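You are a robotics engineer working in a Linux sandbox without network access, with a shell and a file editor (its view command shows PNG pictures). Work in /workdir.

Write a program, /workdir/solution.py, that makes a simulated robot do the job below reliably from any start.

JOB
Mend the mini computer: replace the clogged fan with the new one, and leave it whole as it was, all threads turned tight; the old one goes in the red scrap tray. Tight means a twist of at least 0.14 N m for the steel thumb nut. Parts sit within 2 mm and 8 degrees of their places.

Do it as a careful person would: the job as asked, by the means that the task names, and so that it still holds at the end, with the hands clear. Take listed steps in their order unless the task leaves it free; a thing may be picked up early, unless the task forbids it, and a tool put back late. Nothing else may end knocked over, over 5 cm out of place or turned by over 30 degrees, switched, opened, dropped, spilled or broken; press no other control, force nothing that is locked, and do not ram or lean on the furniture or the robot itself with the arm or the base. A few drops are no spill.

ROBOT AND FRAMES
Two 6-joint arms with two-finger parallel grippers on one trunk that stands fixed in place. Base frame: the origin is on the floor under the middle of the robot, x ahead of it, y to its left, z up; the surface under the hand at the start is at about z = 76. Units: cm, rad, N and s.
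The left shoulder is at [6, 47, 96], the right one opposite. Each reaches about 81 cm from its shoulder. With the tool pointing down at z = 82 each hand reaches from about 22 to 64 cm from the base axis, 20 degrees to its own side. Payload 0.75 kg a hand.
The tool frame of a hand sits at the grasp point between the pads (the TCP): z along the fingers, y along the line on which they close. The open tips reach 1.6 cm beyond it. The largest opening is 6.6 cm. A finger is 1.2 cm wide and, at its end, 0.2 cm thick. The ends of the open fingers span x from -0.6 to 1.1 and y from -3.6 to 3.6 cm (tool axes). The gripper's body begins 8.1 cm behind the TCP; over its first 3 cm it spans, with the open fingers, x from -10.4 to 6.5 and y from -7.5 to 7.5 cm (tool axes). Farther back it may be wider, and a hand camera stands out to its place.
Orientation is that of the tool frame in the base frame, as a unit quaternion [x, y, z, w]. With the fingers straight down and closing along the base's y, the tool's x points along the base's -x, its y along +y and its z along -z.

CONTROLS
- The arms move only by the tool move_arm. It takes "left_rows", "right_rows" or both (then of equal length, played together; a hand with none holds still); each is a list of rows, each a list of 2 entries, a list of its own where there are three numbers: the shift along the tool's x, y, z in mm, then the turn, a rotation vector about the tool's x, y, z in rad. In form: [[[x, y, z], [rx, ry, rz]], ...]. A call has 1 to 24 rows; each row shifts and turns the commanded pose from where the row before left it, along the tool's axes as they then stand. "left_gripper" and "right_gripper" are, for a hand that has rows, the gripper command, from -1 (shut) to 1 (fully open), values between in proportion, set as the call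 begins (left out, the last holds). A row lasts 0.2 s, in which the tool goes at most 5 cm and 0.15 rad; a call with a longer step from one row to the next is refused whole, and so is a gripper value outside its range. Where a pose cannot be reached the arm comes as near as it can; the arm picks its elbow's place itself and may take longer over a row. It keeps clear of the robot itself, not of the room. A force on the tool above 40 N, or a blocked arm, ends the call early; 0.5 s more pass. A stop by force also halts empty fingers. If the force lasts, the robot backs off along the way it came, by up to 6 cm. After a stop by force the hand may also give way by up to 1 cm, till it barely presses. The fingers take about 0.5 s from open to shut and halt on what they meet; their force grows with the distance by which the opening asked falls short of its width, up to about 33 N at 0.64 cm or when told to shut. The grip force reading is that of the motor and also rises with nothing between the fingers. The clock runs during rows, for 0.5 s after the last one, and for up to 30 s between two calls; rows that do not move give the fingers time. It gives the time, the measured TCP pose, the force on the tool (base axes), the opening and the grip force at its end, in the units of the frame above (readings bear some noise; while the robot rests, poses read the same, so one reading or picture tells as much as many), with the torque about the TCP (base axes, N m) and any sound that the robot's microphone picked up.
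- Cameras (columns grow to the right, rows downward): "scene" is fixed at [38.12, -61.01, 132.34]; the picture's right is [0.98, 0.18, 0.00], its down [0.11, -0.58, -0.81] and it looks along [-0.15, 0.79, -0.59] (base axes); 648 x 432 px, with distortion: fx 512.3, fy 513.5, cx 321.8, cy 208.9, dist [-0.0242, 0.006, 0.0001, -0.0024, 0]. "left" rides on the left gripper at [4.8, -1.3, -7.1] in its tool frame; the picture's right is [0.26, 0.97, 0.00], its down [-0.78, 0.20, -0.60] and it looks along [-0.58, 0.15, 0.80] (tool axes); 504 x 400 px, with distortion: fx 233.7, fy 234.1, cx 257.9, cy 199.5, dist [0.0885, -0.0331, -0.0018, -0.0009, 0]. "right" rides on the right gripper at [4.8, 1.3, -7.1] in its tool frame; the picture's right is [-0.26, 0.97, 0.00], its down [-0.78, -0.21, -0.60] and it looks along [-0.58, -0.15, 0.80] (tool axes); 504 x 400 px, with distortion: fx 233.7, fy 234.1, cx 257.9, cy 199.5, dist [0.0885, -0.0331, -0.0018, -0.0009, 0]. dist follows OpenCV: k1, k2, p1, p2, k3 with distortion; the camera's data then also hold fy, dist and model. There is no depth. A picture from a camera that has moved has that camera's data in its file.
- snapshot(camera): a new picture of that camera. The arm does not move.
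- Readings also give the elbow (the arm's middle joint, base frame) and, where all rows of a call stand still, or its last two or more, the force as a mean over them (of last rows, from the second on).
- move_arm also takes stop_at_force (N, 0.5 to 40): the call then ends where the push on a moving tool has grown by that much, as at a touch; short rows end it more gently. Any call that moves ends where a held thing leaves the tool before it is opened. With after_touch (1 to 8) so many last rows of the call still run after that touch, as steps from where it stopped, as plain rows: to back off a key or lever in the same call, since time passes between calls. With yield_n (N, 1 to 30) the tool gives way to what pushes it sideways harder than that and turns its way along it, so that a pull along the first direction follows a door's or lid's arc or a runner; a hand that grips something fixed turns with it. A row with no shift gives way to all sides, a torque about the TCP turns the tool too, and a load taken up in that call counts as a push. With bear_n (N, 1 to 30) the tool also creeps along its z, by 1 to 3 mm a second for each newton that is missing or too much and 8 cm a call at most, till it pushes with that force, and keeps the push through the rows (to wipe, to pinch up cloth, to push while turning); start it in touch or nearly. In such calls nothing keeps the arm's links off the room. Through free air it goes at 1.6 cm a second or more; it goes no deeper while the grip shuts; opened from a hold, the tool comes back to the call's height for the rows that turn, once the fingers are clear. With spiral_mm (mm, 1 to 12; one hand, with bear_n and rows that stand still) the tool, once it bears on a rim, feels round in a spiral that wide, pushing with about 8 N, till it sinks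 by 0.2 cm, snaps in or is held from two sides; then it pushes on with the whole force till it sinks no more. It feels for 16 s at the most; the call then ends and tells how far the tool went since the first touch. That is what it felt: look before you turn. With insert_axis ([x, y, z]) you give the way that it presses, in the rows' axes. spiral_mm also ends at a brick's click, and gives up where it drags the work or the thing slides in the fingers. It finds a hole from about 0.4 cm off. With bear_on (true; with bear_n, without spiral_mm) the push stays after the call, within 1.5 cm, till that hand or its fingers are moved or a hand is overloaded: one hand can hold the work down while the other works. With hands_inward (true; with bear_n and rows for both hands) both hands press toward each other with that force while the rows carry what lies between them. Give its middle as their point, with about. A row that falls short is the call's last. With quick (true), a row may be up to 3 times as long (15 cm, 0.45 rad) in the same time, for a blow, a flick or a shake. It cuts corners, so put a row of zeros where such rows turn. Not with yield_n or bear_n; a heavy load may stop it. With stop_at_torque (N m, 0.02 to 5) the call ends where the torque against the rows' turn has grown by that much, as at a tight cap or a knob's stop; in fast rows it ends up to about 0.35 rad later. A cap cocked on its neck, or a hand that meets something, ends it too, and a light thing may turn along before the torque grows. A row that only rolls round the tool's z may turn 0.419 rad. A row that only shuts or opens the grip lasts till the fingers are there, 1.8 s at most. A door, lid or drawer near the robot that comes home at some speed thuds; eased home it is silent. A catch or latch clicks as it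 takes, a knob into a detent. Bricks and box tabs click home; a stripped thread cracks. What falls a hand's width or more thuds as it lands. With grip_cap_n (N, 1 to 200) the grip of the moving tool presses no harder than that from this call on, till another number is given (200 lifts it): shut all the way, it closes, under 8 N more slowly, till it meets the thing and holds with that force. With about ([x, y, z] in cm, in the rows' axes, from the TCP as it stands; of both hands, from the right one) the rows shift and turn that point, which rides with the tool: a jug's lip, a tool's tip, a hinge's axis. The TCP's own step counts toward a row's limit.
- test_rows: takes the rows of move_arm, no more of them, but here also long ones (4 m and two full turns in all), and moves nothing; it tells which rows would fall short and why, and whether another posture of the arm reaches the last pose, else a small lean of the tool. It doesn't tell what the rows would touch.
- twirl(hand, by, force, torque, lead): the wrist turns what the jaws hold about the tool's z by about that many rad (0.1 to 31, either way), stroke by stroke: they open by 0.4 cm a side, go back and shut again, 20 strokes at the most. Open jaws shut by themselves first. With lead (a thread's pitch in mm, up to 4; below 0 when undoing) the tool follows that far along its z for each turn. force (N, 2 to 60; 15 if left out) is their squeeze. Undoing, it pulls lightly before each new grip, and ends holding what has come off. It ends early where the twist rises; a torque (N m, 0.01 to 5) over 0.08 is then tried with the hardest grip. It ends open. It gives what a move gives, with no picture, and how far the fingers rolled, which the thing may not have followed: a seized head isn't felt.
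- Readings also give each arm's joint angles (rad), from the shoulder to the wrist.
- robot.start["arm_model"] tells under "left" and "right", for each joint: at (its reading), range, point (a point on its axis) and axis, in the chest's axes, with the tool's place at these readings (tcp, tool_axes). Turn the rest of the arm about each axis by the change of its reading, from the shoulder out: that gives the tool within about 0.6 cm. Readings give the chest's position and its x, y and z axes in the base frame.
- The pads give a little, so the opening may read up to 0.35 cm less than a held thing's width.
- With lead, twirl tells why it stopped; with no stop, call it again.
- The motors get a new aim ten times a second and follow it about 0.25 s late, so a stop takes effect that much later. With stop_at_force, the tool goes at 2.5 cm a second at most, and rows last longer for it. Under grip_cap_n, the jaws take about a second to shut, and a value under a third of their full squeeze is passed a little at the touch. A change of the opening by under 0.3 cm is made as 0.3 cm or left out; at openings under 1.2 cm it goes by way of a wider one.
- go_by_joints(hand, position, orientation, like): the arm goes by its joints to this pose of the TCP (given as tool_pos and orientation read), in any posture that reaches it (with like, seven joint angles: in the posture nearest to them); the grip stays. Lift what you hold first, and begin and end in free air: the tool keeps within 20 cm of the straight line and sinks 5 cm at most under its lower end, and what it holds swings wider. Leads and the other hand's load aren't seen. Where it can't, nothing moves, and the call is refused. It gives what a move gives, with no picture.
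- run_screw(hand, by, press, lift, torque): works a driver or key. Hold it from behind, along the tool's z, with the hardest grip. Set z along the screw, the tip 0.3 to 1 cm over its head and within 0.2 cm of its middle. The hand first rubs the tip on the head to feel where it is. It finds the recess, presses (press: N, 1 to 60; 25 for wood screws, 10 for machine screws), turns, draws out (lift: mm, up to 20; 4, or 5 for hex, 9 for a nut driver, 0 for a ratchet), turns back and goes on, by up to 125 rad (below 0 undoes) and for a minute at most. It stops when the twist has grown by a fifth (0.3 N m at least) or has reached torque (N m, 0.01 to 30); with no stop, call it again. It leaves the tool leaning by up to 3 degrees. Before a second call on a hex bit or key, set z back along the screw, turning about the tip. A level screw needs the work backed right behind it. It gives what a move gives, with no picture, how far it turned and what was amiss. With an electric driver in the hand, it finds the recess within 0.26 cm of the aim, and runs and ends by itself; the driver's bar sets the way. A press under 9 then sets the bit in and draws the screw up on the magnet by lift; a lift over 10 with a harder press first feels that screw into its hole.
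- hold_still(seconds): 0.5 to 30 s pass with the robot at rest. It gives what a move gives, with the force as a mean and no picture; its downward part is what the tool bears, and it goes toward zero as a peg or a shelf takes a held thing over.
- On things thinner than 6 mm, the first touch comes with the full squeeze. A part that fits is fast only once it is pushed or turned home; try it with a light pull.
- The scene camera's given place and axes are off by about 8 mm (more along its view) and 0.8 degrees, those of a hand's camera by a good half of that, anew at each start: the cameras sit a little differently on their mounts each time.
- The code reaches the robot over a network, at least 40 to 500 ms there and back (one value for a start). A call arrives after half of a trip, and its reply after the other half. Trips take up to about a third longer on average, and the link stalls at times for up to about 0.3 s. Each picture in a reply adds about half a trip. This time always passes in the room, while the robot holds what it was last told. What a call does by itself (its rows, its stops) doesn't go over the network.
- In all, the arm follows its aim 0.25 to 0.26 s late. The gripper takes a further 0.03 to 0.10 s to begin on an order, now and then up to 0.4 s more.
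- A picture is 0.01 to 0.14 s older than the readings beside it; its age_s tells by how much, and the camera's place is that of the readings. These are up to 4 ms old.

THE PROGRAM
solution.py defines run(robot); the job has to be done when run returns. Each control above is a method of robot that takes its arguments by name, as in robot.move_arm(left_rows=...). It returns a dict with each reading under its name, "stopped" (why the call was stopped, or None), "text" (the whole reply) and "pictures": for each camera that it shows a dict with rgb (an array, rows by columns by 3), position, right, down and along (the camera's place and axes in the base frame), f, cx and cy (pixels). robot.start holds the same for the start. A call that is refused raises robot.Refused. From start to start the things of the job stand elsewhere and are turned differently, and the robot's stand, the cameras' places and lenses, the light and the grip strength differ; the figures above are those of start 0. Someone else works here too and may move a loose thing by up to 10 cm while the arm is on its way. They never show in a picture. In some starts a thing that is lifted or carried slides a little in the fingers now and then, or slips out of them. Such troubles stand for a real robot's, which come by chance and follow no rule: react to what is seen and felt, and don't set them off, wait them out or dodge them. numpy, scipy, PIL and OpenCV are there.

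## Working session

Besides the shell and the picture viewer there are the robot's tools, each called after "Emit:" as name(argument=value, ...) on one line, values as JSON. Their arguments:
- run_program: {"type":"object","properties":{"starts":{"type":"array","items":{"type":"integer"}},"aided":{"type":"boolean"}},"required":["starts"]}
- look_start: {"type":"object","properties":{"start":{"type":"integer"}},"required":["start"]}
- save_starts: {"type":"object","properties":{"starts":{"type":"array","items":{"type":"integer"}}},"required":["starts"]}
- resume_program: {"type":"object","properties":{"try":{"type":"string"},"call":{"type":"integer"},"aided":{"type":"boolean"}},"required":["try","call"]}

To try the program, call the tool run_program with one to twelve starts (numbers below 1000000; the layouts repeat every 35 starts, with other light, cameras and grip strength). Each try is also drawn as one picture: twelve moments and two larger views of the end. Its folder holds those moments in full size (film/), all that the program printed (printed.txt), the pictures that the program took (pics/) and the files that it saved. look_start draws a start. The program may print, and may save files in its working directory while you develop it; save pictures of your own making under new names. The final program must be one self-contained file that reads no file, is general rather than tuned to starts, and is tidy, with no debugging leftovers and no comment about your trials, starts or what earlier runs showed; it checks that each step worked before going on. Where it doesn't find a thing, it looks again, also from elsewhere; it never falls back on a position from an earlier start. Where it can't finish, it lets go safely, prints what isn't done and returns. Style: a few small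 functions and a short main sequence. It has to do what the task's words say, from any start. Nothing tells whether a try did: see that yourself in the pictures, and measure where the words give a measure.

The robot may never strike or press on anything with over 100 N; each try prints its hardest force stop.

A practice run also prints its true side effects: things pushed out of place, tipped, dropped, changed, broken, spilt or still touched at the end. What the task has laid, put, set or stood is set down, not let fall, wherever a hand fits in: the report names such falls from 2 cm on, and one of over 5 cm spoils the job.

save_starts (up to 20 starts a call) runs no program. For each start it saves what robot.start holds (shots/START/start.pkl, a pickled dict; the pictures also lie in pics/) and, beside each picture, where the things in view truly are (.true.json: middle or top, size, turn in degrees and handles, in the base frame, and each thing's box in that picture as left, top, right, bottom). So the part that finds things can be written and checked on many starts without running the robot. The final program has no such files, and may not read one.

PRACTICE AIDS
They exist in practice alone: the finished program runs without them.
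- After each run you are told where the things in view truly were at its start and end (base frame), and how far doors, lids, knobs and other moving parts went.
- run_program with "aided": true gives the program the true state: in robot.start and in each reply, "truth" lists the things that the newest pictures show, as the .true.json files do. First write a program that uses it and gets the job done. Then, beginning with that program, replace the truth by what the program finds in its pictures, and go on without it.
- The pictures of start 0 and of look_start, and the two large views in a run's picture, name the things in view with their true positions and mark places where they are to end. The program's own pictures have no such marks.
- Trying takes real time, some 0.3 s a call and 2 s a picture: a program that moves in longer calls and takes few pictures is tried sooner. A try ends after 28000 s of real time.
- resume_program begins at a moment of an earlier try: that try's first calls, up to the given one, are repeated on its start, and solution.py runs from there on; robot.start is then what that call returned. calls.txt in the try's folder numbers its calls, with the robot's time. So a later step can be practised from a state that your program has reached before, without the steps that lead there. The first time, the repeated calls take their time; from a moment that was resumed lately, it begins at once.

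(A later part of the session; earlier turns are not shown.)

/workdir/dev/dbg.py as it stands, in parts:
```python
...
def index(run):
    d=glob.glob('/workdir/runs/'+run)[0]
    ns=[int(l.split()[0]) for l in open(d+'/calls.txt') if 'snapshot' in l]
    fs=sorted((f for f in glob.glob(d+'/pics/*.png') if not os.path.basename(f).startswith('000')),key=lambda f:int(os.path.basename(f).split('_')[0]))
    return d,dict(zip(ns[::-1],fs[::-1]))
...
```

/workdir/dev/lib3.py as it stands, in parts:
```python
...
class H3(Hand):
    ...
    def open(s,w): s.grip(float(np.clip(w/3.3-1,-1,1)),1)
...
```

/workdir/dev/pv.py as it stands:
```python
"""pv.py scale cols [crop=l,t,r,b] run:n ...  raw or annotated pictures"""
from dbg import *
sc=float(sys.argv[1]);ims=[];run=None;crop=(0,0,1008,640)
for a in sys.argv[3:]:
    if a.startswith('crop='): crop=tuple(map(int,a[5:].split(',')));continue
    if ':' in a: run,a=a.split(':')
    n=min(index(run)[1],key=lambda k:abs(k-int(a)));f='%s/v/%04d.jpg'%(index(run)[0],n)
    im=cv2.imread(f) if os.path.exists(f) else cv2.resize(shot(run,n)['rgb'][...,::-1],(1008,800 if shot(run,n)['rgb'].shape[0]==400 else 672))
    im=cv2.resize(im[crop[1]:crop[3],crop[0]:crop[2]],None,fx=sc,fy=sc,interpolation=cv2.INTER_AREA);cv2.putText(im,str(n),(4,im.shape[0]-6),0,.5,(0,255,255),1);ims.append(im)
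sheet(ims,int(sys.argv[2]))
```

View /workdir/dev/o.png

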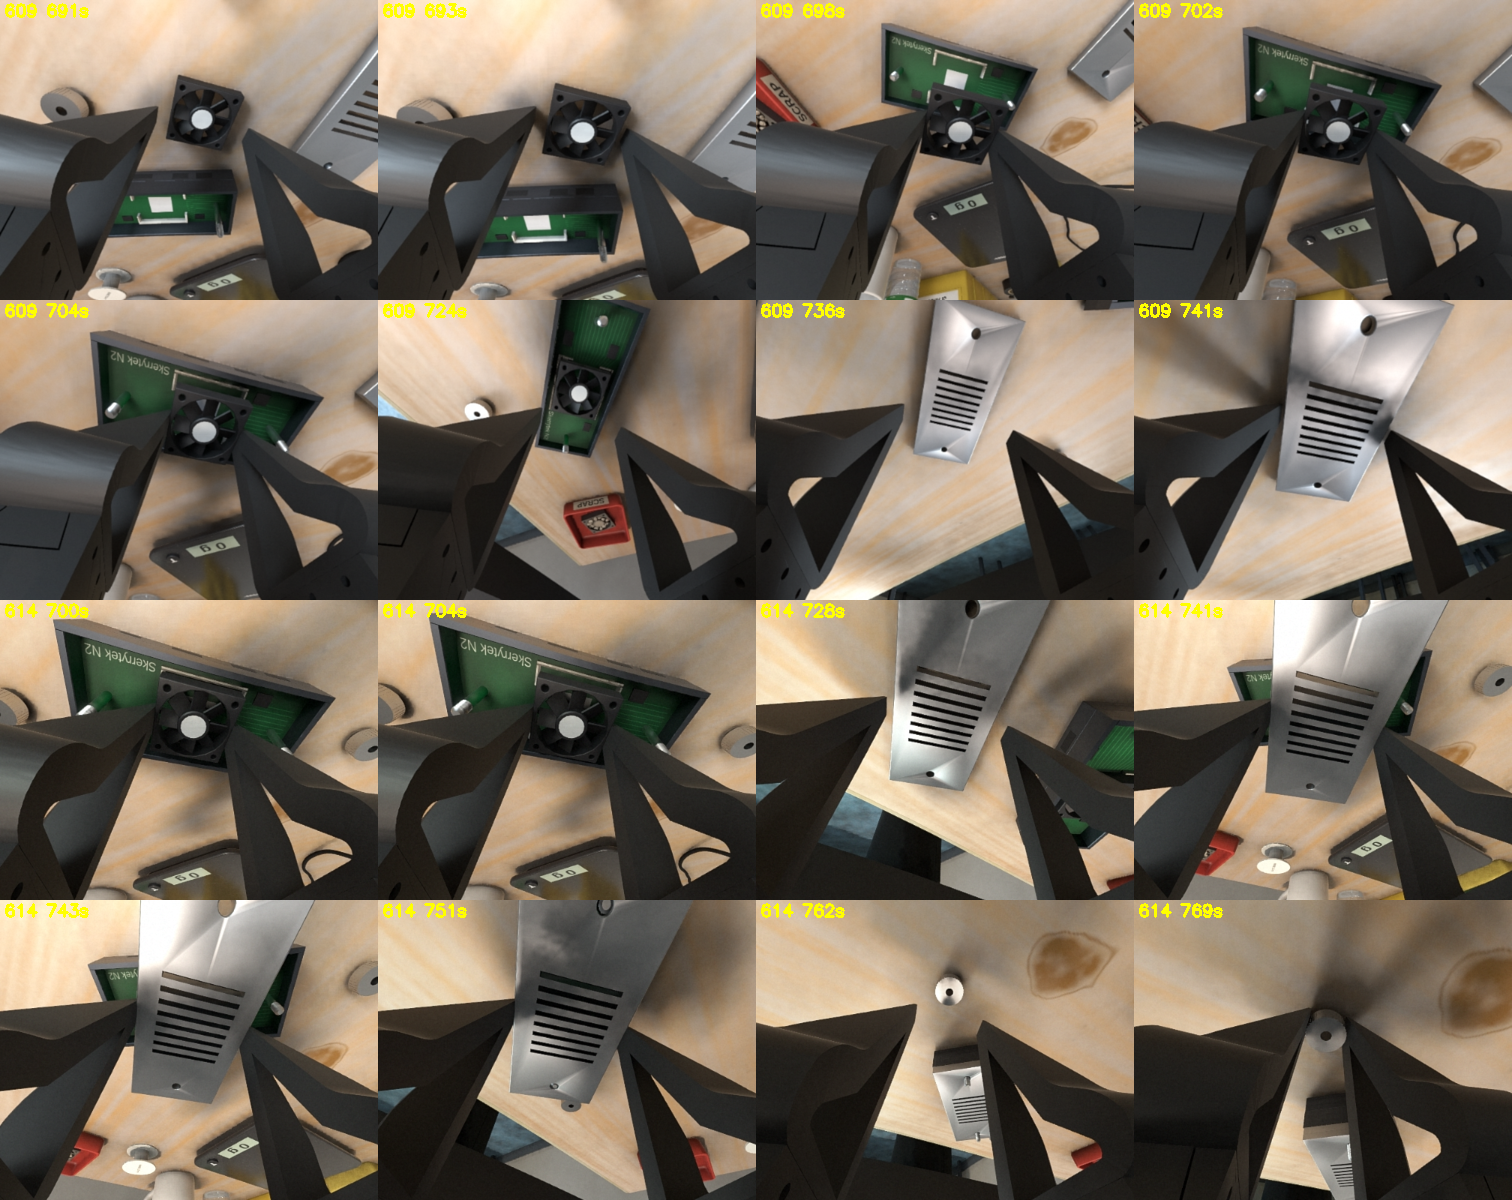

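Emit:
run_program(starts=[615,616,617,618,619,620,622,623,625,626,627,634])

```text
start 615: the program ran to its end; ended at 1610 s after 937 calls; force stops 0; side effects: none; picture: runs/079_start615/film.png
truly, at the start (base frame, cm): mini computer case middle [46.3, 12.1, 78.1], turned -72.0 degrees; vented lid middle [46.3, 12.1, 78.9], turned -72.0 degrees; new fan middle [31.7, 1.3, 76.5], turned 99.0 degrees; steel thumb nut middle [44.8, 16.7, 80.0], turned -72.0 degrees; steel thumb nut middle [47.8, 7.6, 80.0], turned -72.0 degrees; red scrap tray top [34.6, -12.7, 76.4], turned -75.0 degrees; red scrap tray middle [34.6, -12.7, 77.1], turned -75.0 degrees; empty white reel middle [48.5, -4.5, 77.2], turned -70.0 degrees; mug middle [58.0, -12.0, 80.7], turned -120.0 degrees; kitchen scale tare button middle [57.4, 2.5, 77.9], slid to -0.0 (shut 0.0, open 0.2); soldering iron middle [61.1, 39.4, 79.9], turned -90.0 degrees; lid middle [72.0, -13.0, 97.0], turned -70.0 degrees; soldering iron rest middle [61.0, 41.0, 78.3], turned -90.0 degrees; water bottle middle [72.0, -13.0, 86.6], turned -70.0 degrees; kitchen scale middle [66.0, 8.0, 76.9], turned -90.0 degrees; steel board holder middle [54.5, 51.5, 76.7], turned -90.0 degrees
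truly, at the end (base frame, cm): mini computer case middle [46.3, 12.1, 78.1], turned -72.0 degrees; vented lid middle [46.3, 12.1, 78.9], turned -72.0 degrees; new fan middle [46.3, 12.1, 77.9], turned -72.0 degrees; steel thumb nut middle [44.8, 16.6, 80.0], turned -104.0 degrees; steel thumb nut middle [47.7, 7.5, 80.0], turned -87.0 degrees; clogged fan middle [34.7, -12.9, 76.9], turned 45.0 degrees; red scrap tray top [34.6, -12.8, 76.4], turned -75.0 degrees; red scrap tray middle [34.6, -12.8, 77.1], turned -75.0 degrees; soldering iron middle [61.1, 39.4, 79.9], turned -90.0 degrees; steel board holder middle [54.5, 51.5, 76.7], turned -90.0 degrees; soldering iron rest middle [61.0, 41.0, 78.3], turned -90.0 degrees; empty white reel middle [48.5, -4.5, 77.2], turned -70.0 degrees; mug middle [58.0, -12.0, 80.7], turned -120.0 degrees
truly, parts that move: kitchen scale tare button slides from 0 (shut) to 2 (open) mm: -0 at the start, -0 to -0 on the way, -0 at the end; top desk drawer slides from 0 (shut) to 360 (open) mm: 0 at the start, 0 to 0 on the way, 0 at the end; soldering switch slides from 0 (shut) to 12 (open) mm: 0 at the start, 0 to 0 on the way, 0 at the end; middle desk drawer slides from 0 (shut) to 360 (open) mm: 0 at the start, 0 to 0 on the way, 0 at the end

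start 616: the program ran to its end; ended at 1502 s after 862 calls; force stops 0; side effects: none; picture: runs/079_start616/film.png
truly, at the start (base frame, cm): mini computer case middle [34.1, 1.0, 78.1], turned -78.0 degrees; vented lid middle [34.1, 1.0, 78.9], turned -78.0 degrees; new fan middle [34.3, -10.3, 76.5], turned 111.0 degrees; steel thumb nut middle [33.2, 5.7, 80.0], turned -78.0 degrees; steel thumb nut middle [35.1, -3.7, 80.0], turned -78.0 degrees; red scrap tray top [46.9, 6.7, 76.4], turned 34.0 degrees; empty white reel middle [48.5, -14.5, 77.2], turned -70.0 degrees; red scrap tray middle [46.9, 6.7, 77.1], turned 34.0 degrees; mug middle [58.0, -22.0, 80.7], turned -120.0 degrees; kitchen scale tare button middle [57.4, -7.5, 77.9], slid to -0.0 (shut 0.0, open 0.2); soldering iron middle [61.1, 29.5, 79.9], turned -90.0 degrees; lid middle [72.0, -23.0, 97.0], turned -70.0 degrees; soldering iron rest middle [61.0, 31.0, 78.3], turned -90.0 degrees; water bottle middle [72.0, -23.0, 86.6], turned -70.0 degrees; green practice board middle [54.5, 41.5, 77.4], turned -90.0 degrees
truly, at the end (base frame, cm): mini computer case middle [33.4, 1.2, 78.1], turned -75.0 degrees; vented lid middle [33.4, 1.2, 78.9], turned -74.0 degrees; new fan middle [33.4, 1.2, 77.9], turned 105.0 degrees; steel thumb nut middle [32.1, 5.8, 80.0], turned -106.0 degrees; steel thumb nut middle [34.7, -3.4, 80.0], turned -85.0 degrees; clogged fan middle [46.8, 7.1, 76.9], turned -161.0 degrees; red scrap tray top [47.0, 6.7, 76.4], turned 34.0 degrees; green practice board middle [54.5, 41.5, 77.4], turned -90.0 degrees; empty white reel middle [48.5, -14.5, 77.2], turned -70.0 degrees; steel board holder middle [54.5, 41.5, 76.7], turned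 -90.0 degrees; red scrap tray middle [47.0, 6.7, 77.1], turned 34.0 degrees; mug middle [58.0, -22.0, 80.7], turned -120.0 degrees; soldering iron middle [61.1, 29.5, 79.9], turned -90.0 degrees; soldering iron rest middle [61.0, 31.0, 78.3], turned -90.0 degrees
truly, parts that move: kitchen scale tare button slides from 0 (shut) to 2 (open) mm: -0 at the start, -0 to -0 on the way, -0 at the end; top desk drawer slides from 0 (shut) to 360 (open) mm: 0 at the start, 0 to 0 on the way, 0 at the end; spray head slides from 0 (shut) to 5 (open) mm: -0 at the start, -0 to -0 on the way, -0 at the end; soldering switch slides from 0 (shut) to 12 (open) mm: 0 at the start, 0 to 0 on the way, 0 at the end
put on lid: stopped in row 8 (left hand): the held thing left the tool; the commanded pose is now the measured one

start 617: the program ran to its end; ended at 1135 s after 715 calls; force stops 0; side effects: none; picture: runs/079_start617/film.png
truly, at the start (base frame, cm): mini computer case middle [34.2, 7.7, 78.1], turned -93.0 degrees; vented lid middle [34.2, 7.7, 78.9], turned -93.0 degrees; new fan middle [46.0, 8.0, 76.5], turned 74.0 degrees; steel thumb nut middle [34.5, 12.5, 80.0], turned -93.0 degrees; steel thumb nut middle [34.0, 3.0, 80.0], turned -93.0 degrees; red scrap tray top [37.4, -7.1, 76.4], turned -91.0 degrees; red scrap tray middle [37.4, -7.1, 77.1], turned -91.0 degrees; empty white reel middle [48.5, -4.5, 77.2], turned -70.0 degrees; soldering iron middle [61.1, 39.5, 79.9], turned -90.0 degrees; mug middle [58.0, -12.0, 80.7], turned -120.0 degrees; soldering iron rest middle [61.0, 41.0, 78.3], turned -90.0 degrees; kitchen scale tare button middle [57.4, 2.5, 77.9], slid to -0.0 (shut 0.0, open 0.2); green practice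 board middle [54.5, 51.5, 77.4], turned -90.0 degrees; steel board holder middle [54.5, 51.5, 76.7], turned -90.0 degrees; lid middle [72.0, -13.0, 97.0], turned -70.0 degrees; soldering iron lead middle [72.3, 26.6, 76.6]
truly, at the end (base frame, cm): mini computer case middle [34.0, 7.8, 78.1], turned -95.0 degrees; vented lid middle [34.0, 7.8, 78.9], turned -95.0 degrees; new fan middle [34.0, 7.8, 77.9], turned -95.0 degrees; steel thumb nut middle [34.5, 12.6, 80.0], turned -128.0 degrees; steel thumb nut middle [33.6, 3.1, 80.0], turned -145.0 degrees; clogged fan middle [37.1, -7.0, 76.9], turned -120.0 degrees; red scrap tray top [37.4, -7.1, 76.4], turned -91.0 degrees; red scrap tray middle [37.4, -7.1, 77.1], turned -91.0 degrees; empty white reel middle [48.5, -4.5, 77.2], turned -70.0 degrees; mug middle [58.0, -12.0, 80.7], turned -120.0 degrees
truly, parts that move: kitchen scale tare button slides from 0 (shut) to 2 (open) mm: -0 at the start, -0 to -0 on the way, -0 at the end; top desk drawer slides from 0 (shut) to 360 (open) mm: 0 at the start, 0 to 0 on the way, 0 at the end; soldering switch slides from 0 (shut) to 12 (open) mm: 0 at the start, 0 to 0 on the way, 0 at the end; middle desk drawer slides from 0 (shut) to 360 (open) mm: 0 at the start, 0 to 0 on the way, 0 at the end
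fit new fan: the new fan is out of sight

start 618: the program ran to its end; ended at 1198 s after 785 calls; force stops 0; side effects: none; picture: runs/079_start618/film.png
truly, at the start (base frame, cm): mini computer case middle [34.5, -2.3, 78.1], turned -103.0 degrees; vented lid middle [34.5, -2.3, 78.9], turned -103.0 degrees; new fan middle [37.9, 11.5, 76.5], turned -145.0 degrees; steel thumb nut middle [35.6, 2.4, 80.0], turned -103.0 degrees; steel thumb nut middle [33.4, -7.0, 80.0], turned -103.0 degrees; clogged fan middle [34.5, -2.3, 77.9], turned -103.0 degrees; red scrap tray top [47.0, -0.3, 76.4], turned 161.0 degrees; red scrap tray middle [47.0, -0.3, 77.1], turned 161.0 degrees; empty white reel middle [48.5, -14.5, 77.2], turned -70.0 degrees; mug middle [58.0, -22.0, 80.7], turned -120.0 degrees; kitchen scale tare button middle [57.4, -7.5, 77.9], slid to -0.0 (shut 0.0, open 0.2); soldering iron middle [61.1, 29.5, 79.9], turned -90.0 degrees; soldering iron rest middle [61.0, 31.0, 78.3], turned -90.0 degrees; kitchen scale middle [66.0, -2.0, 76.9], turned -90.0 degrees; lid middle [72.0, -23.0, 97.0], turned -70.0 degrees; green practice board middle [54.5, 41.5, 77.4], turned -90.0 degrees
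truly, at the end (base frame, cm): mini computer case middle [35.5, -1.3, 78.1], turned -102.0 degrees; vented lid middle [35.6, -1.3, 78.9], turned -102.0 degrees; new fan middle [35.5, -1.3, 77.9], turned -12.0 degrees; steel thumb nut middle [36.6, 3.4, 80.0], turned -178.0 degrees; steel thumb nut middle [34.5, -6.0, 80.0], turned -81.0 degrees; clogged fan middle [46.9, -0.3, 76.9], turned -169.0 degrees; red scrap tray top [47.0, -0.3, 76.4], turned 161.0 degrees; empty white reel middle [48.5, -14.5, 77.2], turned -70.0 degrees; green practice board middle [54.5, 41.5, 77.4], turned -90.0 degrees; steel board holder middle [54.5, 41.5, 76.7], turned -90.0 degrees; mug middle [58.0, -22.0, 80.7], turned -120.0 degrees; soldering iron middle [61.1, 29.5, 79.9], turned -90.0 degrees; soldering iron rest middle [61.0, 31.0, 78.3], turned -90.0 degrees; red scrap tray middle [47.0, -0.3, 77.1], turned 161.0 degrees
truly, parts that move: kitchen scale tare button slides from 0 (shut) to 2 (open) mm: -0 at the start, -0 to -0 on the way, -0 at the end; top desk drawer slides from 0 (shut) to 360 (open) mm: 0 at the start, 0 to 0 on the way, 0 at the end; middle desk drawer slides from 0 (shut) to 360 (open) mm: 0 at the start, 0 to 0 on the way, 0 at the end

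start 619: the program ran to its end; ended at 1357 s after 756 calls; force stops 0; side effects: none; picture: runs/079_start619/film.png
truly, at the start (base frame, cm): mini computer case middle [35.5, 5.6, 78.1], turned -97.0 degrees; vented lid middle [35.5, 5.6, 78.9], turned -97.0 degrees; new fan middle [46.8, -6.8, 76.5], turned 77.0 degrees; steel thumb nut middle [36.1, 10.4, 80.0], turned -97.0 degrees; steel thumb nut middle [35.0, 0.8, 80.0], turned -97.0 degrees; clogged fan middle [35.5, 5.6, 77.9], turned -97.0 degrees; red scrap tray top [35.5, -12.3, 76.4], turned -25.0 degrees; red scrap tray middle [35.5, -12.3, 77.1], turned -25.0 degrees; green practice board middle [54.5, 31.5, 77.4], turned -90.0 degrees; steel board holder middle [54.5, 31.5, 76.7], turned -90.0 degrees; soldering iron middle [61.1, 19.5, 79.9], turned -90.0 degrees; soldering iron rest middle [61.0, 21.0, 78.3], turned -90.0 degrees; empty white reel middle [48.5, -24.5, 77.2], turned -70.0 degrees; kitchen scale tare button middle [57.4, -17.5, 77.9], slid to -0.0 (shut 0.0, open 0.2); white battery charger middle [67.0, 36.5, 77.7], turned -88.0 degrees
truly, at the end (base frame, cm): mini computer case middle [35.3, 5.2, 78.1], turned -95.0 degrees; vented lid middle [35.4, 5.2, 79.0], turned -95.0 degrees; new fan middle [35.3, 5.2, 77.9], turned 175.0 degrees; steel thumb nut middle [35.8, 20.6, 76.6], turned 88.0 degrees; steel thumb nut middle [30.3, 16.9, 76.6], turned -171.0 degrees; clogged fan middle [35.8, -12.3, 76.9], turned -130.0 degrees; red scrap tray top [35.5, -12.3, 76.4], turned -25.0 degrees; red scrap tray middle [35.5, -12.3, 77.1], turned -25.0 degrees; empty white reel middle [48.5, -24.5, 77.2], turned -70.0 degrees; green practice board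 middle [54.5, 31.5, 77.4], turned -90.0 degrees; steel board holder middle [54.5, 31.5, 76.7], turned -90.0 degrees; mug middle [58.0, -32.0, 80.7], turned -120.0 degrees; kitchen scale tare button middle [57.4, -17.5, 77.9], slid to -0.0 (shut 0.0, open 0.2); top desk drawer middle [43.5, -16.9, 61.8], slid to 0.0 (shut 0.0, open 36.0)
truly, parts that move: kitchen scale tare button slides from 0 (shut) to 2 (open) mm: -0 at the start, -0 to -0 on the way, -0 at the end; top desk drawer slides from 0 (shut) to 360 (open) mm: 0 at the start, 0 to 0 on the way, 0 at the end; spray head slides from 0 (shut) to 5 (open) mm: -0 at the start, -0 to -0 on the way, -0 at the end
screw on nut: the case is out of sight
screw on nut: the case is out of sight
screw on nut: the case is out of sight
screw on nut: the case is out of sight
screw on nut: the case is out of sight
screw on nut: the case is not where it was
screw on nut: the case is out of sight
Not done: screw on nut, screw on nut, put case back

start 620: the program ran to its end; ended at 1264 s after 758 calls; force stops 0; side effects: none; picture: runs/079_start620/film.png
truly, at the start (base frame, cm): mini computer case middle [43.7, 9.7, 78.1], turned -57.0 degrees; vented lid middle [43.7, 9.7, 78.9], turned -57.0 degrees; new fan middle [41.6, -5.8, 76.5], turned -96.0 degrees; steel thumb nut middle [41.1, 13.7, 80.0], turned -57.0 degrees; steel thumb nut middle [46.2, 5.7, 80.0], turned -57.0 degrees; red scrap tray top [30.5, 6.9, 76.4], turned 101.0 degrees; red scrap tray middle [30.5, 6.9, 77.1], turned 101.0 degrees; empty white reel middle [48.5, -4.5, 77.2], turned -70.0 degrees; mug middle [58.0, -12.0, 80.7], turned -120.0 degrees; soldering iron middle [61.1, 39.4, 79.9], turned -90.0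 degrees; kitchen scale tare button middle [57.4, 2.5, 77.9], slid to -0.0 (shut 0.0, open 0.2)
truly, at the end (base frame, cm): mini computer case middle [41.8, 12.2, 78.1], turned -52.0 degrees; vented lid middle [41.9, 12.1, 78.9], turned -52.0 degrees; new fan middle [41.8, 12.2, 77.9], turned 128.0 degrees; steel thumb nut middle [38.9, 15.9, 80.0], turned -30.0 degrees; steel thumb nut middle [44.8, 8.4, 80.0], turned 1.0 degrees; clogged fan middle [30.5, 6.8, 76.9], turned -154.0 degrees; red scrap tray top [30.5, 6.9, 76.4], turned 101.0 degrees; red scrap tray middle [30.5, 6.9, 77.1], turned 101.0 degrees; green practice board middle [54.5, 51.5, 77.4], turned -90.0 degrees; soldering iron middle [61.1, 39.4, 79.9], turned -90.0 degrees; steel board holder middle [54.5, 51.5, 76.7], turned -90.0 degrees; soldering iron rest middle [61.0, 41.0, 78.3], turned -90.0 degrees; empty white reel middle [48.5, -4.5, 77.2], turned -70.0 degrees; mug middle [58.0, -12.0, 80.7], turned -120.0 degrees
truly, parts that move: kitchen scale tare button slides from 0 (shut) to 2 (open) mm: -0 at the start, -0 to -0 on the way, -0 at the end; top desk drawer slides from 0 (shut) to 360 (open) mm: 0 at the start, 0 to 0 on the way, 0 at the end; soldering switch slides from 0 (shut) to 12 (open) mm: 0 at the start, 0 to 0 on the way, 0 at the end; middle desk drawer slides from 0 (shut) to 360 (open) mm: 0 at the start, 0 to 0 on the way, 0 at the end

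start 622: the program ran to its end; ended at 1148 s after 715 calls; force stops 0; side effects: none; picture: runs/079_start622/film.png
truly, at the start (base frame, cm): mini computer case middle [44.1, 12.0, 78.1], turned -108.0 degrees; vented lid middle [44.1, 12.0, 78.9], turned -108.0 degrees; new fan middle [42.8, -5.2, 76.5], turned 134.0 degrees; steel thumb nut middle [45.6, 16.5, 80.0], turned -108.0 degrees; steel thumb nut middle [42.6, 7.4, 80.0], turned -108.0 degrees; clogged fan middle [44.1, 12.0, 77.9], turned -108.0 degrees; red scrap tray top [41.7, -16.8, 76.4], turned -8.0 degrees; red scrap tray middle [41.7, -16.8, 77.1], turned -8.0 degrees; empty white reel middle [53.5, -9.5, 77.2], turned -70.0 degrees; mug middle [63.0, -17.0, 80.7], turned -120.0 degrees; kitchen scale tare button middle [62.4, -2.5, 77.9], slid to -0.0 (shut 0.0, open 0.2); soldering iron middle [66.1, 34.4, 79.9], turned -90.0 degrees; top desk drawer middle [48.5, -1.9, 61.8], slid to 0.0 (shut 0.0, open 36.0); soldering iron rest middle [66.0, 36.0, 78.3], turned -90.0 degrees; steel board holder middle [59.5, 46.5, 76.7], turned -90.0 degrees; kitchen scale middle [71.0, 3.0, 76.9], turned -90.0 degrees
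truly, at the end (base frame, cm): mini computer case middle [42.4, 13.6, 78.1], turned -105.0 degrees; vented lid middle [42.4, 13.6, 78.9], turned -106.0 degrees; new fan middle [42.4, 13.6, 77.9], turned -16.0 degrees; steel thumb nut middle [43.7, 18.2, 80.0], turned -106.0 degrees; steel thumb nut middle [41.1, 9.0, 80.0], turned -112.0 degrees; clogged fan middle [41.9, -16.7, 76.9], turned -98.0 degrees; red scrap tray top [41.7, -16.8, 76.4], turned -8.0 degrees; red scrap tray middle [41.7, -16.8, 77.1], turned -8.0 degrees; empty white reel middle [53.5, -9.5, 77.2], turned -70.0 degrees; mug middle [63.0, -17.0, 80.7], turned -120.0 degrees
truly, parts that move: kitchen scale tare button slides from 0 (shut) to 2 (open) mm: -0 at the start, -0 to -0 on the way, -0 at the end; top desk drawer slides from 0 (shut) to 360 (open) mm: 0 at the start, 0 to 0 on the way, 0 at the end; middle desk drawer slides from 0 (shut) to 360 (open) mm: 0 at the start, 0 to 0 on the way, 0 at the end

start 623: the program ran to its end; ended at 1213 s after 735 calls; force stops 0; side effects: none; picture: runs/079_start623/film.png
truly, at the start (base frame, cm): mini computer case middle [43.7, -5.9, 78.1], turned -141.0 degrees; vented lid middle [43.7, -5.9, 78.9], turned -141.0 degrees; new fan middle [50.0, -17.2, 76.5], turned 158.0 degrees; steel thumb nut middle [47.4, -2.9, 80.0], turned -141.0 degrees; steel thumb nut middle [40.0, -9.0, 80.0], turned -141.0 degrees; clogged fan middle [43.7, -5.9, 77.9], turned -141.0 degrees; red scrap tray top [30.6, -17.1, 76.4], turned -162.0 degrees; kitchen scale tare button middle [49.4, -31.7, 77.9], slid to -0.0 (shut 0.0, open 0.2); empty white reel middle [38.2, -30.4, 77.2], turned -115.0 degrees; mug middle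 [39.6, -42.4, 80.7], turned -165.0 degrees; kitchen scale middle [59.4, -33.9, 76.9], turned -135.0 degrees; red scrap tray middle [30.6, -17.1, 77.1], turned -162.0 degrees; water bottle middle [48.8, -53.0, 86.6], turned -115.0 degrees; top desk drawer middle [40.0, -21.5, 61.8], slid to 0.0 (shut 0.0, open 36.0); soldering iron lead middle [77.0, -25.2, 76.6]; soldering iron middle [78.2, -8.2, 79.9], turned -135.0 degrees
truly, at the end (base frame, cm): mini computer case middle [43.9, -5.6, 78.1], turned -141.0 degrees; vented lid middle [43.9, -5.6, 78.9], turned -141.0 degrees; new fan middle [43.9, -5.6, 77.9], turned 129.0 degrees; steel thumb nut middle [47.6, -2.6, 80.0], turned -105.0 degrees; steel thumb nut middle [40.2, -8.6, 80.0], turned -141.0 degrees; clogged fan middle [30.7, -17.0, 76.9], turned -162.0 degrees; red scrap tray top [30.6, -17.1, 76.4], turned -162.0 degrees; empty white reel middle [38.2, -30.4, 77.2], turned -115.0 degrees; mug middle [39.6, -42.4, 80.7], turned -165.0 degrees; red scrap tray middle [30.6, -17.1, 77.1], turned -162.0 degrees; kitchen scale tare button middle [49.4, -31.7, 77.9], slid to -0.0 (shut 0.0, open 0.2); water bottle middle [48.8, -53.0, 86.6], turned -115.0 degrees; kitchen scale middle [59.4, -33.9, 76.9], turned -135.0 degrees
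truly, parts that move: kitchen scale tare button slides from 0 (shut) to 2 (open) mm: -0 at the start, -0 to -0 on the way, -0 at the end; top desk drawer slides from 0 (shut) to 360 (open) mm: 0 at the start, 0 to 0 on the way, 0 at the end; middle desk drawer slides from 0 (shut) to 360 (open) mm: 0 at the start, 0 to 0 on the way, 0 at the end

start 625: the program ran to its end; ended at 1241 s after 719 calls; force stops 0; side effects: none; picture: runs/079_start625/film.png
truly, at the start (base frame, cm): mini computer case middle [40.2, 11.7, 78.1], turned -148.0 degrees; vented lid middle [40.2, 11.7, 78.9], turned -148.0 degrees; new fan middle [41.2, -6.5, 76.5], turned -61.0 degrees; steel thumb nut middle [44.2, 14.3, 80.0], turned -148.0 degrees; steel thumb nut middle [36.1, 9.1, 80.0], turned -148.0 degrees; red scrap tray top [31.7, -18.4, 76.4], turned -87.0 degrees; red scrap tray middle [31.7, -18.4, 77.1], turned -87.0 degrees; empty white reel middle [48.5, -14.5, 77.2], turned -70.0 degrees; kitchen scale tare button middle [57.4, -7.5, 77.9], slid to -0.0 (shut 0.0, open 0.2); mug middle [58.0, -22.0, 80.7], turned -120.0 degrees
truly, at the end (base frame, cm): mini computer case middle [39.4, 12.3, 78.1], turned -131.0 degrees; vented lid middle [39.5, 12.2, 78.9], turned -131.0 degrees; steel thumb nut middle [42.6, 15.9, 80.0], turned -130.0 degrees; steel thumb nut middle [36.3, 8.6, 80.0], turned -87.0 degrees; clogged fan middle [31.6, -18.2, 76.9], turned 93.0 degrees; red scrap tray top [31.7, -18.4, 76.4], turned -87.0 degrees; red scrap tray middle [31.7, -18.4, 77.1], turned -87.0 degrees; empty white reel middle [48.5, -14.5, 77.2], turned -70.0 degrees; mug middle [58.0, -22.0, 80.7], turned -120.0 degrees; kitchen scale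 tare button middle [57.4, -7.5, 77.9], slid to -0.0 (shut 0.0, open 0.2)
truly, parts that move: kitchen scale tare button slides from 0 (shut) to 2 (open) mm: -0 at the start, -0 to -0 on the way, -0 at the end; top desk drawer slides from 0 (shut) to 360 (open) mm: 0 at the start, 0 to 0 on the way, 0 at the end; spray head slides from 0 (shut) to 5 (open) mm: -0 at the start, -0 to -0 on the way, -0 at the end; middle desk drawer slides from 0 (shut) to 360 (open) mm: 0 at the start, 0 to 0 on the way, 0 at the end

start 626: the program ran to its end; ended at 1507 s after 873 calls; force stops 0; side effects: none; picture: runs/079_start626/film.png
truly, at the start (base frame, cm): mini computer case middle [44.0, 7.1, 78.1], turned -63.0 degrees; vented lid middle [44.0, 7.1, 78.9], turned -63.0 degrees; new fan middle [45.4, -3.9, 76.5], turned -12.0 degrees; steel thumb nut middle [41.9, 11.4, 80.0], turned -63.0 degrees; steel thumb nut middle [46.2, 2.9, 80.0], turned -63.0 degrees; red scrap tray top [40.5, -14.6, 76.4], turned -84.0 degrees; red scrap tray middle [40.5, -14.6, 77.1], turned -84.0 degrees; empty white reel middle [53.5, -9.5, 77.2], turned -70.0 degrees
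truly, at the end (base frame, cm): mini computer case middle [44.3, 7.7, 78.1], turned -62.0 degrees; vented lid middle [44.3, 7.7, 78.9], turned -62.0 degrees; new fan middle [44.3, 7.7, 77.9], turned 27.0 degrees; steel thumb nut middle [42.1, 12.0, 80.0], turned -93.0 degrees; steel thumb nut middle [46.5, 3.4, 80.0], turned -167.0 degrees; clogged fan middle [40.6, -14.5, 76.9], turned 51.0 degrees; red scrap tray top [40.6, -14.5, 76.4], turned -84.0 degrees; red scrap tray middle [40.6, -14.5, 77.1], turned -84.0 degrees; empty white reel middle [53.5, -9.5, 77.2], turned -70.0 degrees
truly, parts that move: kitchen scale tare button slides from 0 (shut) to 2 (open) mm: -0 at the start, -0 to -0 on the way, -0 at the end; top desk drawer slides from 0 (shut) to 360 (open) mm: 0 at the start, 0 to 0 on the way, 0 at the end; middle desk drawer slides from 0 (shut) to 360 (open) mm: 0 at the start, 0 to 0 on the way, 0 at the end; soldering switch slides from 0 (shut) to 12 (open) mm: 0 at the start, 0 to 0 on the way, 0 at the end
screw on nut: the case is out of sight

start 627: the program ran to its end; ended at 1252 s after 842 calls; force stops 0; side effects: none; picture: runs/079_start627/film.png
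truly, at the start (base frame, cm): mini computer case middle [40.3, 7.7, 78.1], turned -84.0 degrees; vented lid middle [40.3, 7.7, 78.9], turned -84.0 degrees; new fan middle [37.5, -4.7, 76.5], turned -163.0 degrees; steel thumb nut middle [39.8, 12.5, 80.0], turned -84.0 degrees; steel thumb nut middle [40.7, 2.9, 80.0], turned -84.0 degrees; clogged fan middle [40.3, 7.7, 77.9], turned -84.0 degrees; red scrap tray top [36.2, -19.4, 76.4], turned -126.0 degrees; red scrap tray middle [36.2, -19.4, 77.1], turned -126.0 degrees; empty white reel middle [48.5, -14.5, 77.2], turned -70.0 degrees; kitchen scale tare button middle [57.4, -7.5, 77.9], slid to -0.0 (shut 0.0, open 0.2); mug middle [58.0, -22.0, 80.7], turned -120.0 degrees
truly, at the end (base frame, cm): mini computer case middle [40.4, 7.8, 78.1], turned -84.0 degrees; vented lid middle [40.4, 7.8, 78.9], turned -84.0 degrees; new fan middle [40.4, 7.8, 77.9], turned 96.0 degrees; steel thumb nut middle [39.8, 12.6, 80.0], turned -154.0 degrees; steel thumb nut middle [40.9, 3.0, 80.0], turned -158.0 degrees; clogged fan middle [36.1, -19.3, 76.9], turned -7.0 degrees; red scrap tray top [36.2, -19.4, 76.4], turned -126.0 degrees; red scrap tray middle [36.2, -19.4, 77.1], turned -126.0 degrees; empty white reel middle [48.5, -14.5, 77.2], turned -70.0 degrees; green practice board middle [54.5, 41.5, 77.4], turned -90.0 degrees; steel board holder middle [54.5, 41.5, 76.7], turned -90.0 degrees; mug middle [58.0, -22.0, 80.7], turned -120.0 degrees; soldering iron middle [61.1, 29.5, 79.9], turned -90.0 degrees; soldering iron rest middle [61.0, 31.0, 78.3], turned -90.0 degrees; kitchen scale tare button middle [57.4, -7.5, 77.9], slid to -0.0 (shut 0.0, open 0.2)
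truly, parts that move: kitchen scale tare button slides from 0 (shut) to 2 (open) mm: -0 at the start, -0 to -0 on the way, -0 at the end; top desk drawer slides from 0 (shut) to 360 (open) mm: 0 at the start, 0 to 0 on the way, 0 at the end; spray head slides from 0 (shut) to 5 (open) mm: -0 at the start, -0 to -0 on the way, -0 at the end; middle desk drawer slides from 0 (shut) to 360 (open) mm: 0 at the start, 0 to 0 on the way, 0 at the end
fit new fan: the new fan does not snap in

start 634: the program ran to its end; ended at 1319 s after 804 calls; force stops 0; side effects: none; picture: runs/079_start634/film.png
truly, at the start (base frame, cm): mini computer case middle [40.5, 13.7, 78.1], turned -92.0 degrees; vented lid middle [40.5, 13.7, 78.9], turned -92.0 degrees; new fan middle [32.5, 1.0, 76.5], turned 70.0 degrees; steel thumb nut middle [40.7, 18.5, 80.0], turned -92.0 degrees; steel thumb nut middle [40.4, 8.9, 80.0], turned -92.0 degrees; clogged fan middle [40.5, 13.7, 77.9], turned -92.0 degrees; red scrap tray top [35.1, -15.8, 76.4], turned -61.0 degrees; red scrap tray middle [35.1, -15.8, 77.1], turned -61.0 degrees; empty white reel middle [48.5, -14.5, 77.2], turned -70.0 degrees; soldering iron middle [61.1, 29.4, 79.9], turned -90.0 degrees; green practice board middle [54.5, 41.5, 77.4], turned -90.0 degrees; steel board holder middle [54.5, 41.5, 76.7], turned -90.0 degrees; soldering iron rest middle [61.0, 31.0, 78.3], turned -90.0 degrees; kitchen scale tare button middle [57.4, -7.5, 77.9], slid to -0.0 (shut 0.0, open 0.2); mug middle [58.0, -22.0, 80.7], turned -120.0 degrees
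truly, at the end (base frame, cm): mini computer case middle [40.2, 13.5, 78.1], turned -92.0 degrees; vented lid middle [40.2, 13.5, 78.9], turned -92.0 degrees; new fan middle [40.2, 13.5, 77.9], turned -92.0 degrees; steel thumb nut middle [40.3, 18.3, 80.0], turned 0.0 degrees; steel thumb nut middle [40.0, 8.7, 80.0], turned -15.0 degrees; clogged fan middle [35.3, -15.6, 76.9], turned 89.0 degrees; red scrap tray top [35.1, -15.8, 76.4], turned -61.0 degrees; red scrap tray middle [35.1, -15.8, 77.1], turned -61.0 degrees; empty white reel middle [48.5, -14.5, 77.2], turned -70.0 degrees; green practice board middle [54.5, 41.5, 77.4], turned -90.0 degrees; steel board holder middle [54.5, 41.5, 76.7], turned -90.0 degrees; mug middle [58.0, -22.0, 80.7], turned -120.0 degrees; soldering iron middle [61.1, 29.4, 79.9], turned -90.0 degrees; soldering iron rest middle [61.0, 31.0, 78.3], turned -90.0 degrees
truly, parts that move: kitchen scale tare button slides from 0 (shut) to 2 (open) mm: -0 at the start, -0 to -0 on the way, -0 at the end; top desk drawer slides from 0 (shut) to 360 (open) mm: 0 at the start, 0 to 0 on the way, 0 at the end; spray head slides from 0 (shut) to 5 (open) mm: -0 at the start, -0 to -0 on the way, -0 at the end
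```

```bash
cd /workdir/dev; grep -n "def put_on_lid" -A125 src/h_job.py | cut -d- -f2- | sed -n '1,100p'; cat src/e_hand.py
```

```text
337:def put_on_lid(bench):
    """The lid is lined up crosswise and rolled back; then it tries for the studs, a little apart each time."""
    hand, case, lid = bench.use(bring_case_near(bench)), bench.case, bench.lid
    bench.travel(hand, case.pose @ raised(over_lid(bench, RIM), 5))
    if lid.place is None:
        return check_lid(bench)
    case.edges = WALLS
    bench.find(hand, case)
    take_upright(bench, lid, lambda hold: hand.solve(case.pose @ raised(hold, RIM), roll=2.9) is not None)

    def holding(offset, height):
        return raised(frame(offset), height) @ inv(hand.in_hand)

    def ends():
        return apply(hand.pose @ hand.in_hand, [[STUD, 0, 0], [-STUD, 0, 0]])[:, 2] - TABLE

    def sinks(offset, height):
        hand.go(case.pose @ holding(offset, height), .25, touching=True)
        hand.check_load()
        return ends().max() < max(height, RIM) + .45

    turn = -CROSSWISE * np.sign(hand.spin * hand.wanted[5] + hand.roll_for(case.pose @ holding((0, 0, 0), RIM)))
    across = frame(turn=[0, 0, -turn])
    with case.seen_as(CASE_ENDS):
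        bench.align(hand, case, holding((0, 0, 0), STUD_TOP + 1.2) @ across, .3)
    for offset in search_pattern(.26):
        hand.check_load()
        with case.seen_as(CASE_ENDS):
            bench.align(hand, case, holding(offset, STUD_TOP + .6) @ across, .08)
        hand.roll(hand.roll_for(case.pose @ holding(offset, STUD_TOP + .6)))
        if all(sinks(offset, height) for height in (STUD_TOP + .1, STUD_TOP - .4, STUD_TOP - .9, RIM - .2)):
            bench.release(hand, 4)
            return check_lid(bench)
        hand.relax()
        hand.settle(raised(hand.pose, STUD_TOP + .6 - ends().min()), .2, .3)
        hand.roll(turn)
    raise Trouble("the lid does not go over the studs")


def check_lid(bench):
    case, lid = bench.case, bench.lid
    lid.lay(case.place, RIM, fallen=True)
    if not bench.worker.look(lid) or lid.lie[0] > RIM + .15 or norm(lid.lie[1:]) > .1:
        raise Trouble("the lid does not lie flat on the case")
    lid.lay(None)
    case.edges = SHUT_CASE


def put_on_nut(bench, nut):
    hand, case = bring_case_near(bench), bench.case
    nut.undone = THREAD_TURN
    take_upright(bench, nut)
    hand.check_load()

    def holding(offset, height):
        pose = frame(offset) @ over_stud(bench, nut, height - LID_TOP, 0)
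        return pose @ frame([0, 0, 1.95] - hand.in_hand[:3, 3])

    bench.approach(hand, case, holding((0, 0, 0), STUD_TOP), 1.5)
    for offset in search_pattern(.3):
        hand.check_load()
        bench.align(hand, case, holding(offset, STUD_TOP + .35), .08)
        hand.go(case.pose @ holding(offset, STUD_TOP - .55), .25, touching=True)
        for force, depth in ((6, .4), (9, .27)):
            hand.press(force)
            hand.roll(.25)
            hand.roll(-.25)
            bench.find(hand, case)
            if hand.check_load()[2, 3] < TABLE + STUD_TOP - depth:
                hand.load = None
                return hand.relax()
        hand.relax()
        hand.go(raised(hand.pose, .5), .3)
    raise Trouble("a nut does not go on its stud")


def screw_on_nut(bench, nut):
    """Run the nut down in strokes. Where it binds, turn it slowly under a hard press till the twist is well over tight."""
    hand, binds = bench.worker, 0
    (come_to_nut if nut.place is None else put_on_nut)(bench, nut)
    for _ in range(16):
        press, step = (13, .2) if nut.undone < 1.3 * STROKE else (8, .41)
        if not turn_nut(bench, nut, -STROKE, press, .05, step):
            continue
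        seated = nut.undone < 3
        if turn_nut(bench, nut, -.5, min(15 + 3 * binds, 24), max(1.45 - .1 * binds, 1.1) * TIGHT, .05):
            if seated:
                hand.grip(3.6)
                return hand.lift(4)
            turn_nut(bench, nut, 2, 13, .1)
        binds += seated
    raise Trouble("a nut does not get tight")


def put_case_back(bench):
    def astray(places):
        """By what share of 5 cm or 30 degrees places differ from the case's first one."""
        shifts = (places - bench.home).T
        return np.maximum(norm(shifts[:2], axis=0) / 5, np.abs(wrap(shifts[2])) / (PI / 6))

class Hand(Arm):
    """An arm with its camera, and what it holds."""

    def __init__(self, robot, side):
        super().__init__(robot, side)
        s = self.sign
        self.mount = from_axes([4.8, -1.27 * s, -7.06], [.2562 * s, .9666, 0], [-.7758, .2055 * s, -.5966], [-.5767, .1532 * s, .8025])
        self.bias_doubt, self.looked_at = np.diag(BIAS_DOUBT ** 2), self.angles
        self.load, self.in_hand, self.partner, self.mount_score = None, None, None, 0

    def snapshot(self):
        """A picture that belongs to the last readings: it is taken again if the arm has crept since."""
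        for _ in range(4):
            angles, shot = self.angles, self.note(self.robot.snapshot(camera=self.side))["pictures"][self.side]
            if norm(apply(self.forward(angles), [4.8, -1.27 * self.sign, -7.06]) - shot["position"]) > .25:
                self.note(self.robot.hold_still(seconds=.5))
            if np.all(self.angles == angles):
                break
        picture = Picture(shot)
        picture.camera = self.pose @ self.mount
        return picture

    def calibrate(self):
        """Find how the camera sits on the hand, from the outline of the fingers at two openings. The best match so far is kept."""
        views, first = [], self.mount
        for opening in (6.6, 2.2):
            self.grip(opening)
            views.append((self.snapshot(), finger_edges(self.opening)))
        for guess in itertools.product(*[(-3, -1, 1, 3)] * 3, [0], [0], (-.6, .6)):
            mount, doubt, mean = first, np.diag([.25, .25, .45, .005, .005, .015]), 0
            for (picture, edges), start, reach in zip(views, (guess, np.zeros(6)), (12, 5)):
                score, x, left = picture.fit(edges, lambda x: inv(mount @ frame(*np.split(doubt @ x, 2))), start, reach)
                mount, doubt, mean = mount @ frame(*np.split(doubt @ x, 2)), doubt @ np.linalg.cholesky(left), mean + score / 2
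            if mean > max(self.mount_score, .68):
                self.mount, self.mount_score = mount, mean

    def view(self, hide_load=True):
        picture = self.snapshot()
        picture.hidden[300:] = 1
        for sign in (-1, 1):
            pixels = picture.project(apply(inv(self.mount), finger_outline(self.opening, sign, 5.5, 0)))
            picture.cover(np.vstack([pixels, pixels[0] + [300 * sign, 0], pixels[0] + [300 * sign, 500], pixels[-1] + [0, 300]]))
        picture.hide(self.partner.pose, [[x * wide, y * wide, z] for z, wide in ((1.6, .8), (-5, 2.8)) for x in (-1, 1) for y in (-1, 1)])
        if self.load and hide_load:
            picture.hide(self.pose @ self.in_hand, self.load.corners())
        return picture

    def look(self, thing, zones=(), hidden=()):
        """Find a thing at its place or in some zones (middle, span, height, lean), leaving out boxes (pose, corners) of others.
        That corrects its place and the joints' bias. Tells whether it was seen."""
        picture = self.view()
        for pose, corners in hidden:
            picture.hide(pose, corners)
        known = np.r_[thing.place, thing.lie]
        guesses = [known] + [np.r_[place, thing.lie] for place in
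                             picture.scan(thing.edges, thing.lie[0], thing.place, (1.3, 1.3, min(.2, thing.period)), 3)]
        for middle, span, height, lean in zones:
            edges, spans = moved(thing.edges, frame(turn=[lean, 0, 0])), (span, span, PI if lean else thing.period / 2)
            guesses += [np.r_[place, height, lean, 0] for place in picture.scan(edges, height, np.r_[middle[:2], thing.place[2]], spans)]
        travel = (np.abs(self.angles - self.looked_at) * [1, 1, 1, 1, 1, .05]).max()
        loose = 1e-4 + thing.fallen * (1 if zones else .4)
        doubt = np.diag(np.r_[np.zeros(6), 1, 1, .1 if thing.period else 1e-4, loose * np.array([.5, .15, .15])] ** 2)
        doubt[:6, :6] = self.bias_doubt + np.eye(6) * (.003 + .02 * travel) ** 2
        spread, fits = np.linalg.cholesky(doubt), []
        for guess, reach in itertools.product(guesses, (4, 9)):
            def state(x, guess=guess):
                return np.split(np.r_[self.bias, guess] + spread @ x, [6, 9])

            def pose_for(x):
                bias, place, lie = state(x)
                return inv(self.forward(self.angles + bias) @ self.mount) @ on_table(place, *lie)

            score, x, left = picture.fit(thing.edges, pose_for, np.zeros(12), reach)
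            score -= picture.off_colour(thing, pose_for(x))
            fits.append((score - .004 * x @ x - .12 * (norm(guess - known) > 3 or thing.fallen), *state(x), left))
        score, bias, place, lie, left = max(fits, key=lambda fit: fit[0])
        if score > .42:
            self.bias, thing.place, thing.lie, self.looked_at = bias, place, lie, self.angles
            self.bias_doubt = (spread @ left @ spread.T)[:6, :6]
        return score > .42

    def check_load(self):
        """Measure how the held thing sits in the fingers, where it may have slid and swung. Gives its pose."""
        picture, known, spread, best = self.view(hide_load=False), self.in_hand, np.array([.25, .03, .25, .01, .08, .01]), .35
        if abs(self.opening - self.load.size[1] + .12) > .45:
            raise Trouble(f"the {self.load.name} is not in the hand")

        def in_hand(x):
            return frame(known[:3, 3] * [1, 0, 1] + (spread * x)[:3], (spread * x)[3:]) @ frame(turn=turn_of(known))

        for lean, down, along in itertools.product((0, -1.5, 1.5), (0, 1, 2, -1, 3), (0, -1, 1, -2, 2)):
            guess = np.array([along, 0, down, 0, lean, 0])
            score, x, _ = picture.fit(self.load.edges, lambda x: inv(self.mount) @ in_hand(guess + x), np.zeros(6))
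            score -= .003 * norm(guess + x) ** 2 + .06 * guess.any()
            if score > best:
                best, self.in_hand = score, in_hand(guess + x)
            if best > .72:
                break
        return self.pose @ self.in_hand

    def left_behind(self, case, point, rise):
        """Whether a point of the case has stayed down while the hand rose from it."""
        picture, spread, fits = self.view(), np.array([.3, .3, .3, .05, .05, .04]), []
        for hung in (frame(), frame([0, 0, rise]), frame([0, 0, .56 * rise], [0, -rise * point[0] / 52, 0])):
            def pose(x, hung=hung):
                return case.pose @ hung @ frame(*np.split(spread * x, 2))

            score, x, _ = picture.fit(case.edges, lambda x: inv(picture.camera) @ pose(x), np.zeros(6), 6)
            fits.append((score - .004 * x @ x, apply(pose(x), point)[2] - TABLE - point[2]))
        score, risen = max(fits)
        return score > .4 and risen < rise / 2
```

```bash
cd /workdir/dev; python - <<'E'
from dbg import *
run='079_start619'
d,ix=index(run)
ts={int(l.split()[0]):float(l.split()[1]) for l in open(d+'/calls.txt') if 'snapshot' in l}
ns=[n for n in sorted(ix) if ts[n]>700]
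print([(n,int(ts[n])) for n in ns][:60])
E
```

```text
[(380, 702), (390, 731), (392, 735), (394, 737), (396, 740), (401, 752), (403, 756), (404, 756), (406, 759), (408, 761), (410, 764), (412, 766), (414, 769), (416, 771), (418, 773), (430, 792), (435, 804), (437, 809), (439, 811), (444, 821), (445, 822), (447, 824), (449, 826), (451, 829), (453, 831), (456, 836), (458, 838), (460, 840), (462, 843), (466, 848), (469, 854), (471, 858), (473, 860), (475, 862), (479, 873), (481, 878), (482, 878), (484, 881), (486, 884), (488, 886), (490, 888), (495, 902), (496, 902), (502, 912), (505, 916), (507, 920), (509, 922), (511, 924), (515, 935), (518, 940), (520, 943), (521, 943), (523, 946), (525, 948), (530, 962), (531, 962), (537, 971), (542, 985), (545, 990), (547, 993)]
```

```bash
cd /workdir/dev; python pv.py .375 4 079_start619:451 453 456 458 460 462 466 469 471 473 475 479 481 484 486 488 490 495 505 509
```

```text
(no output)
```

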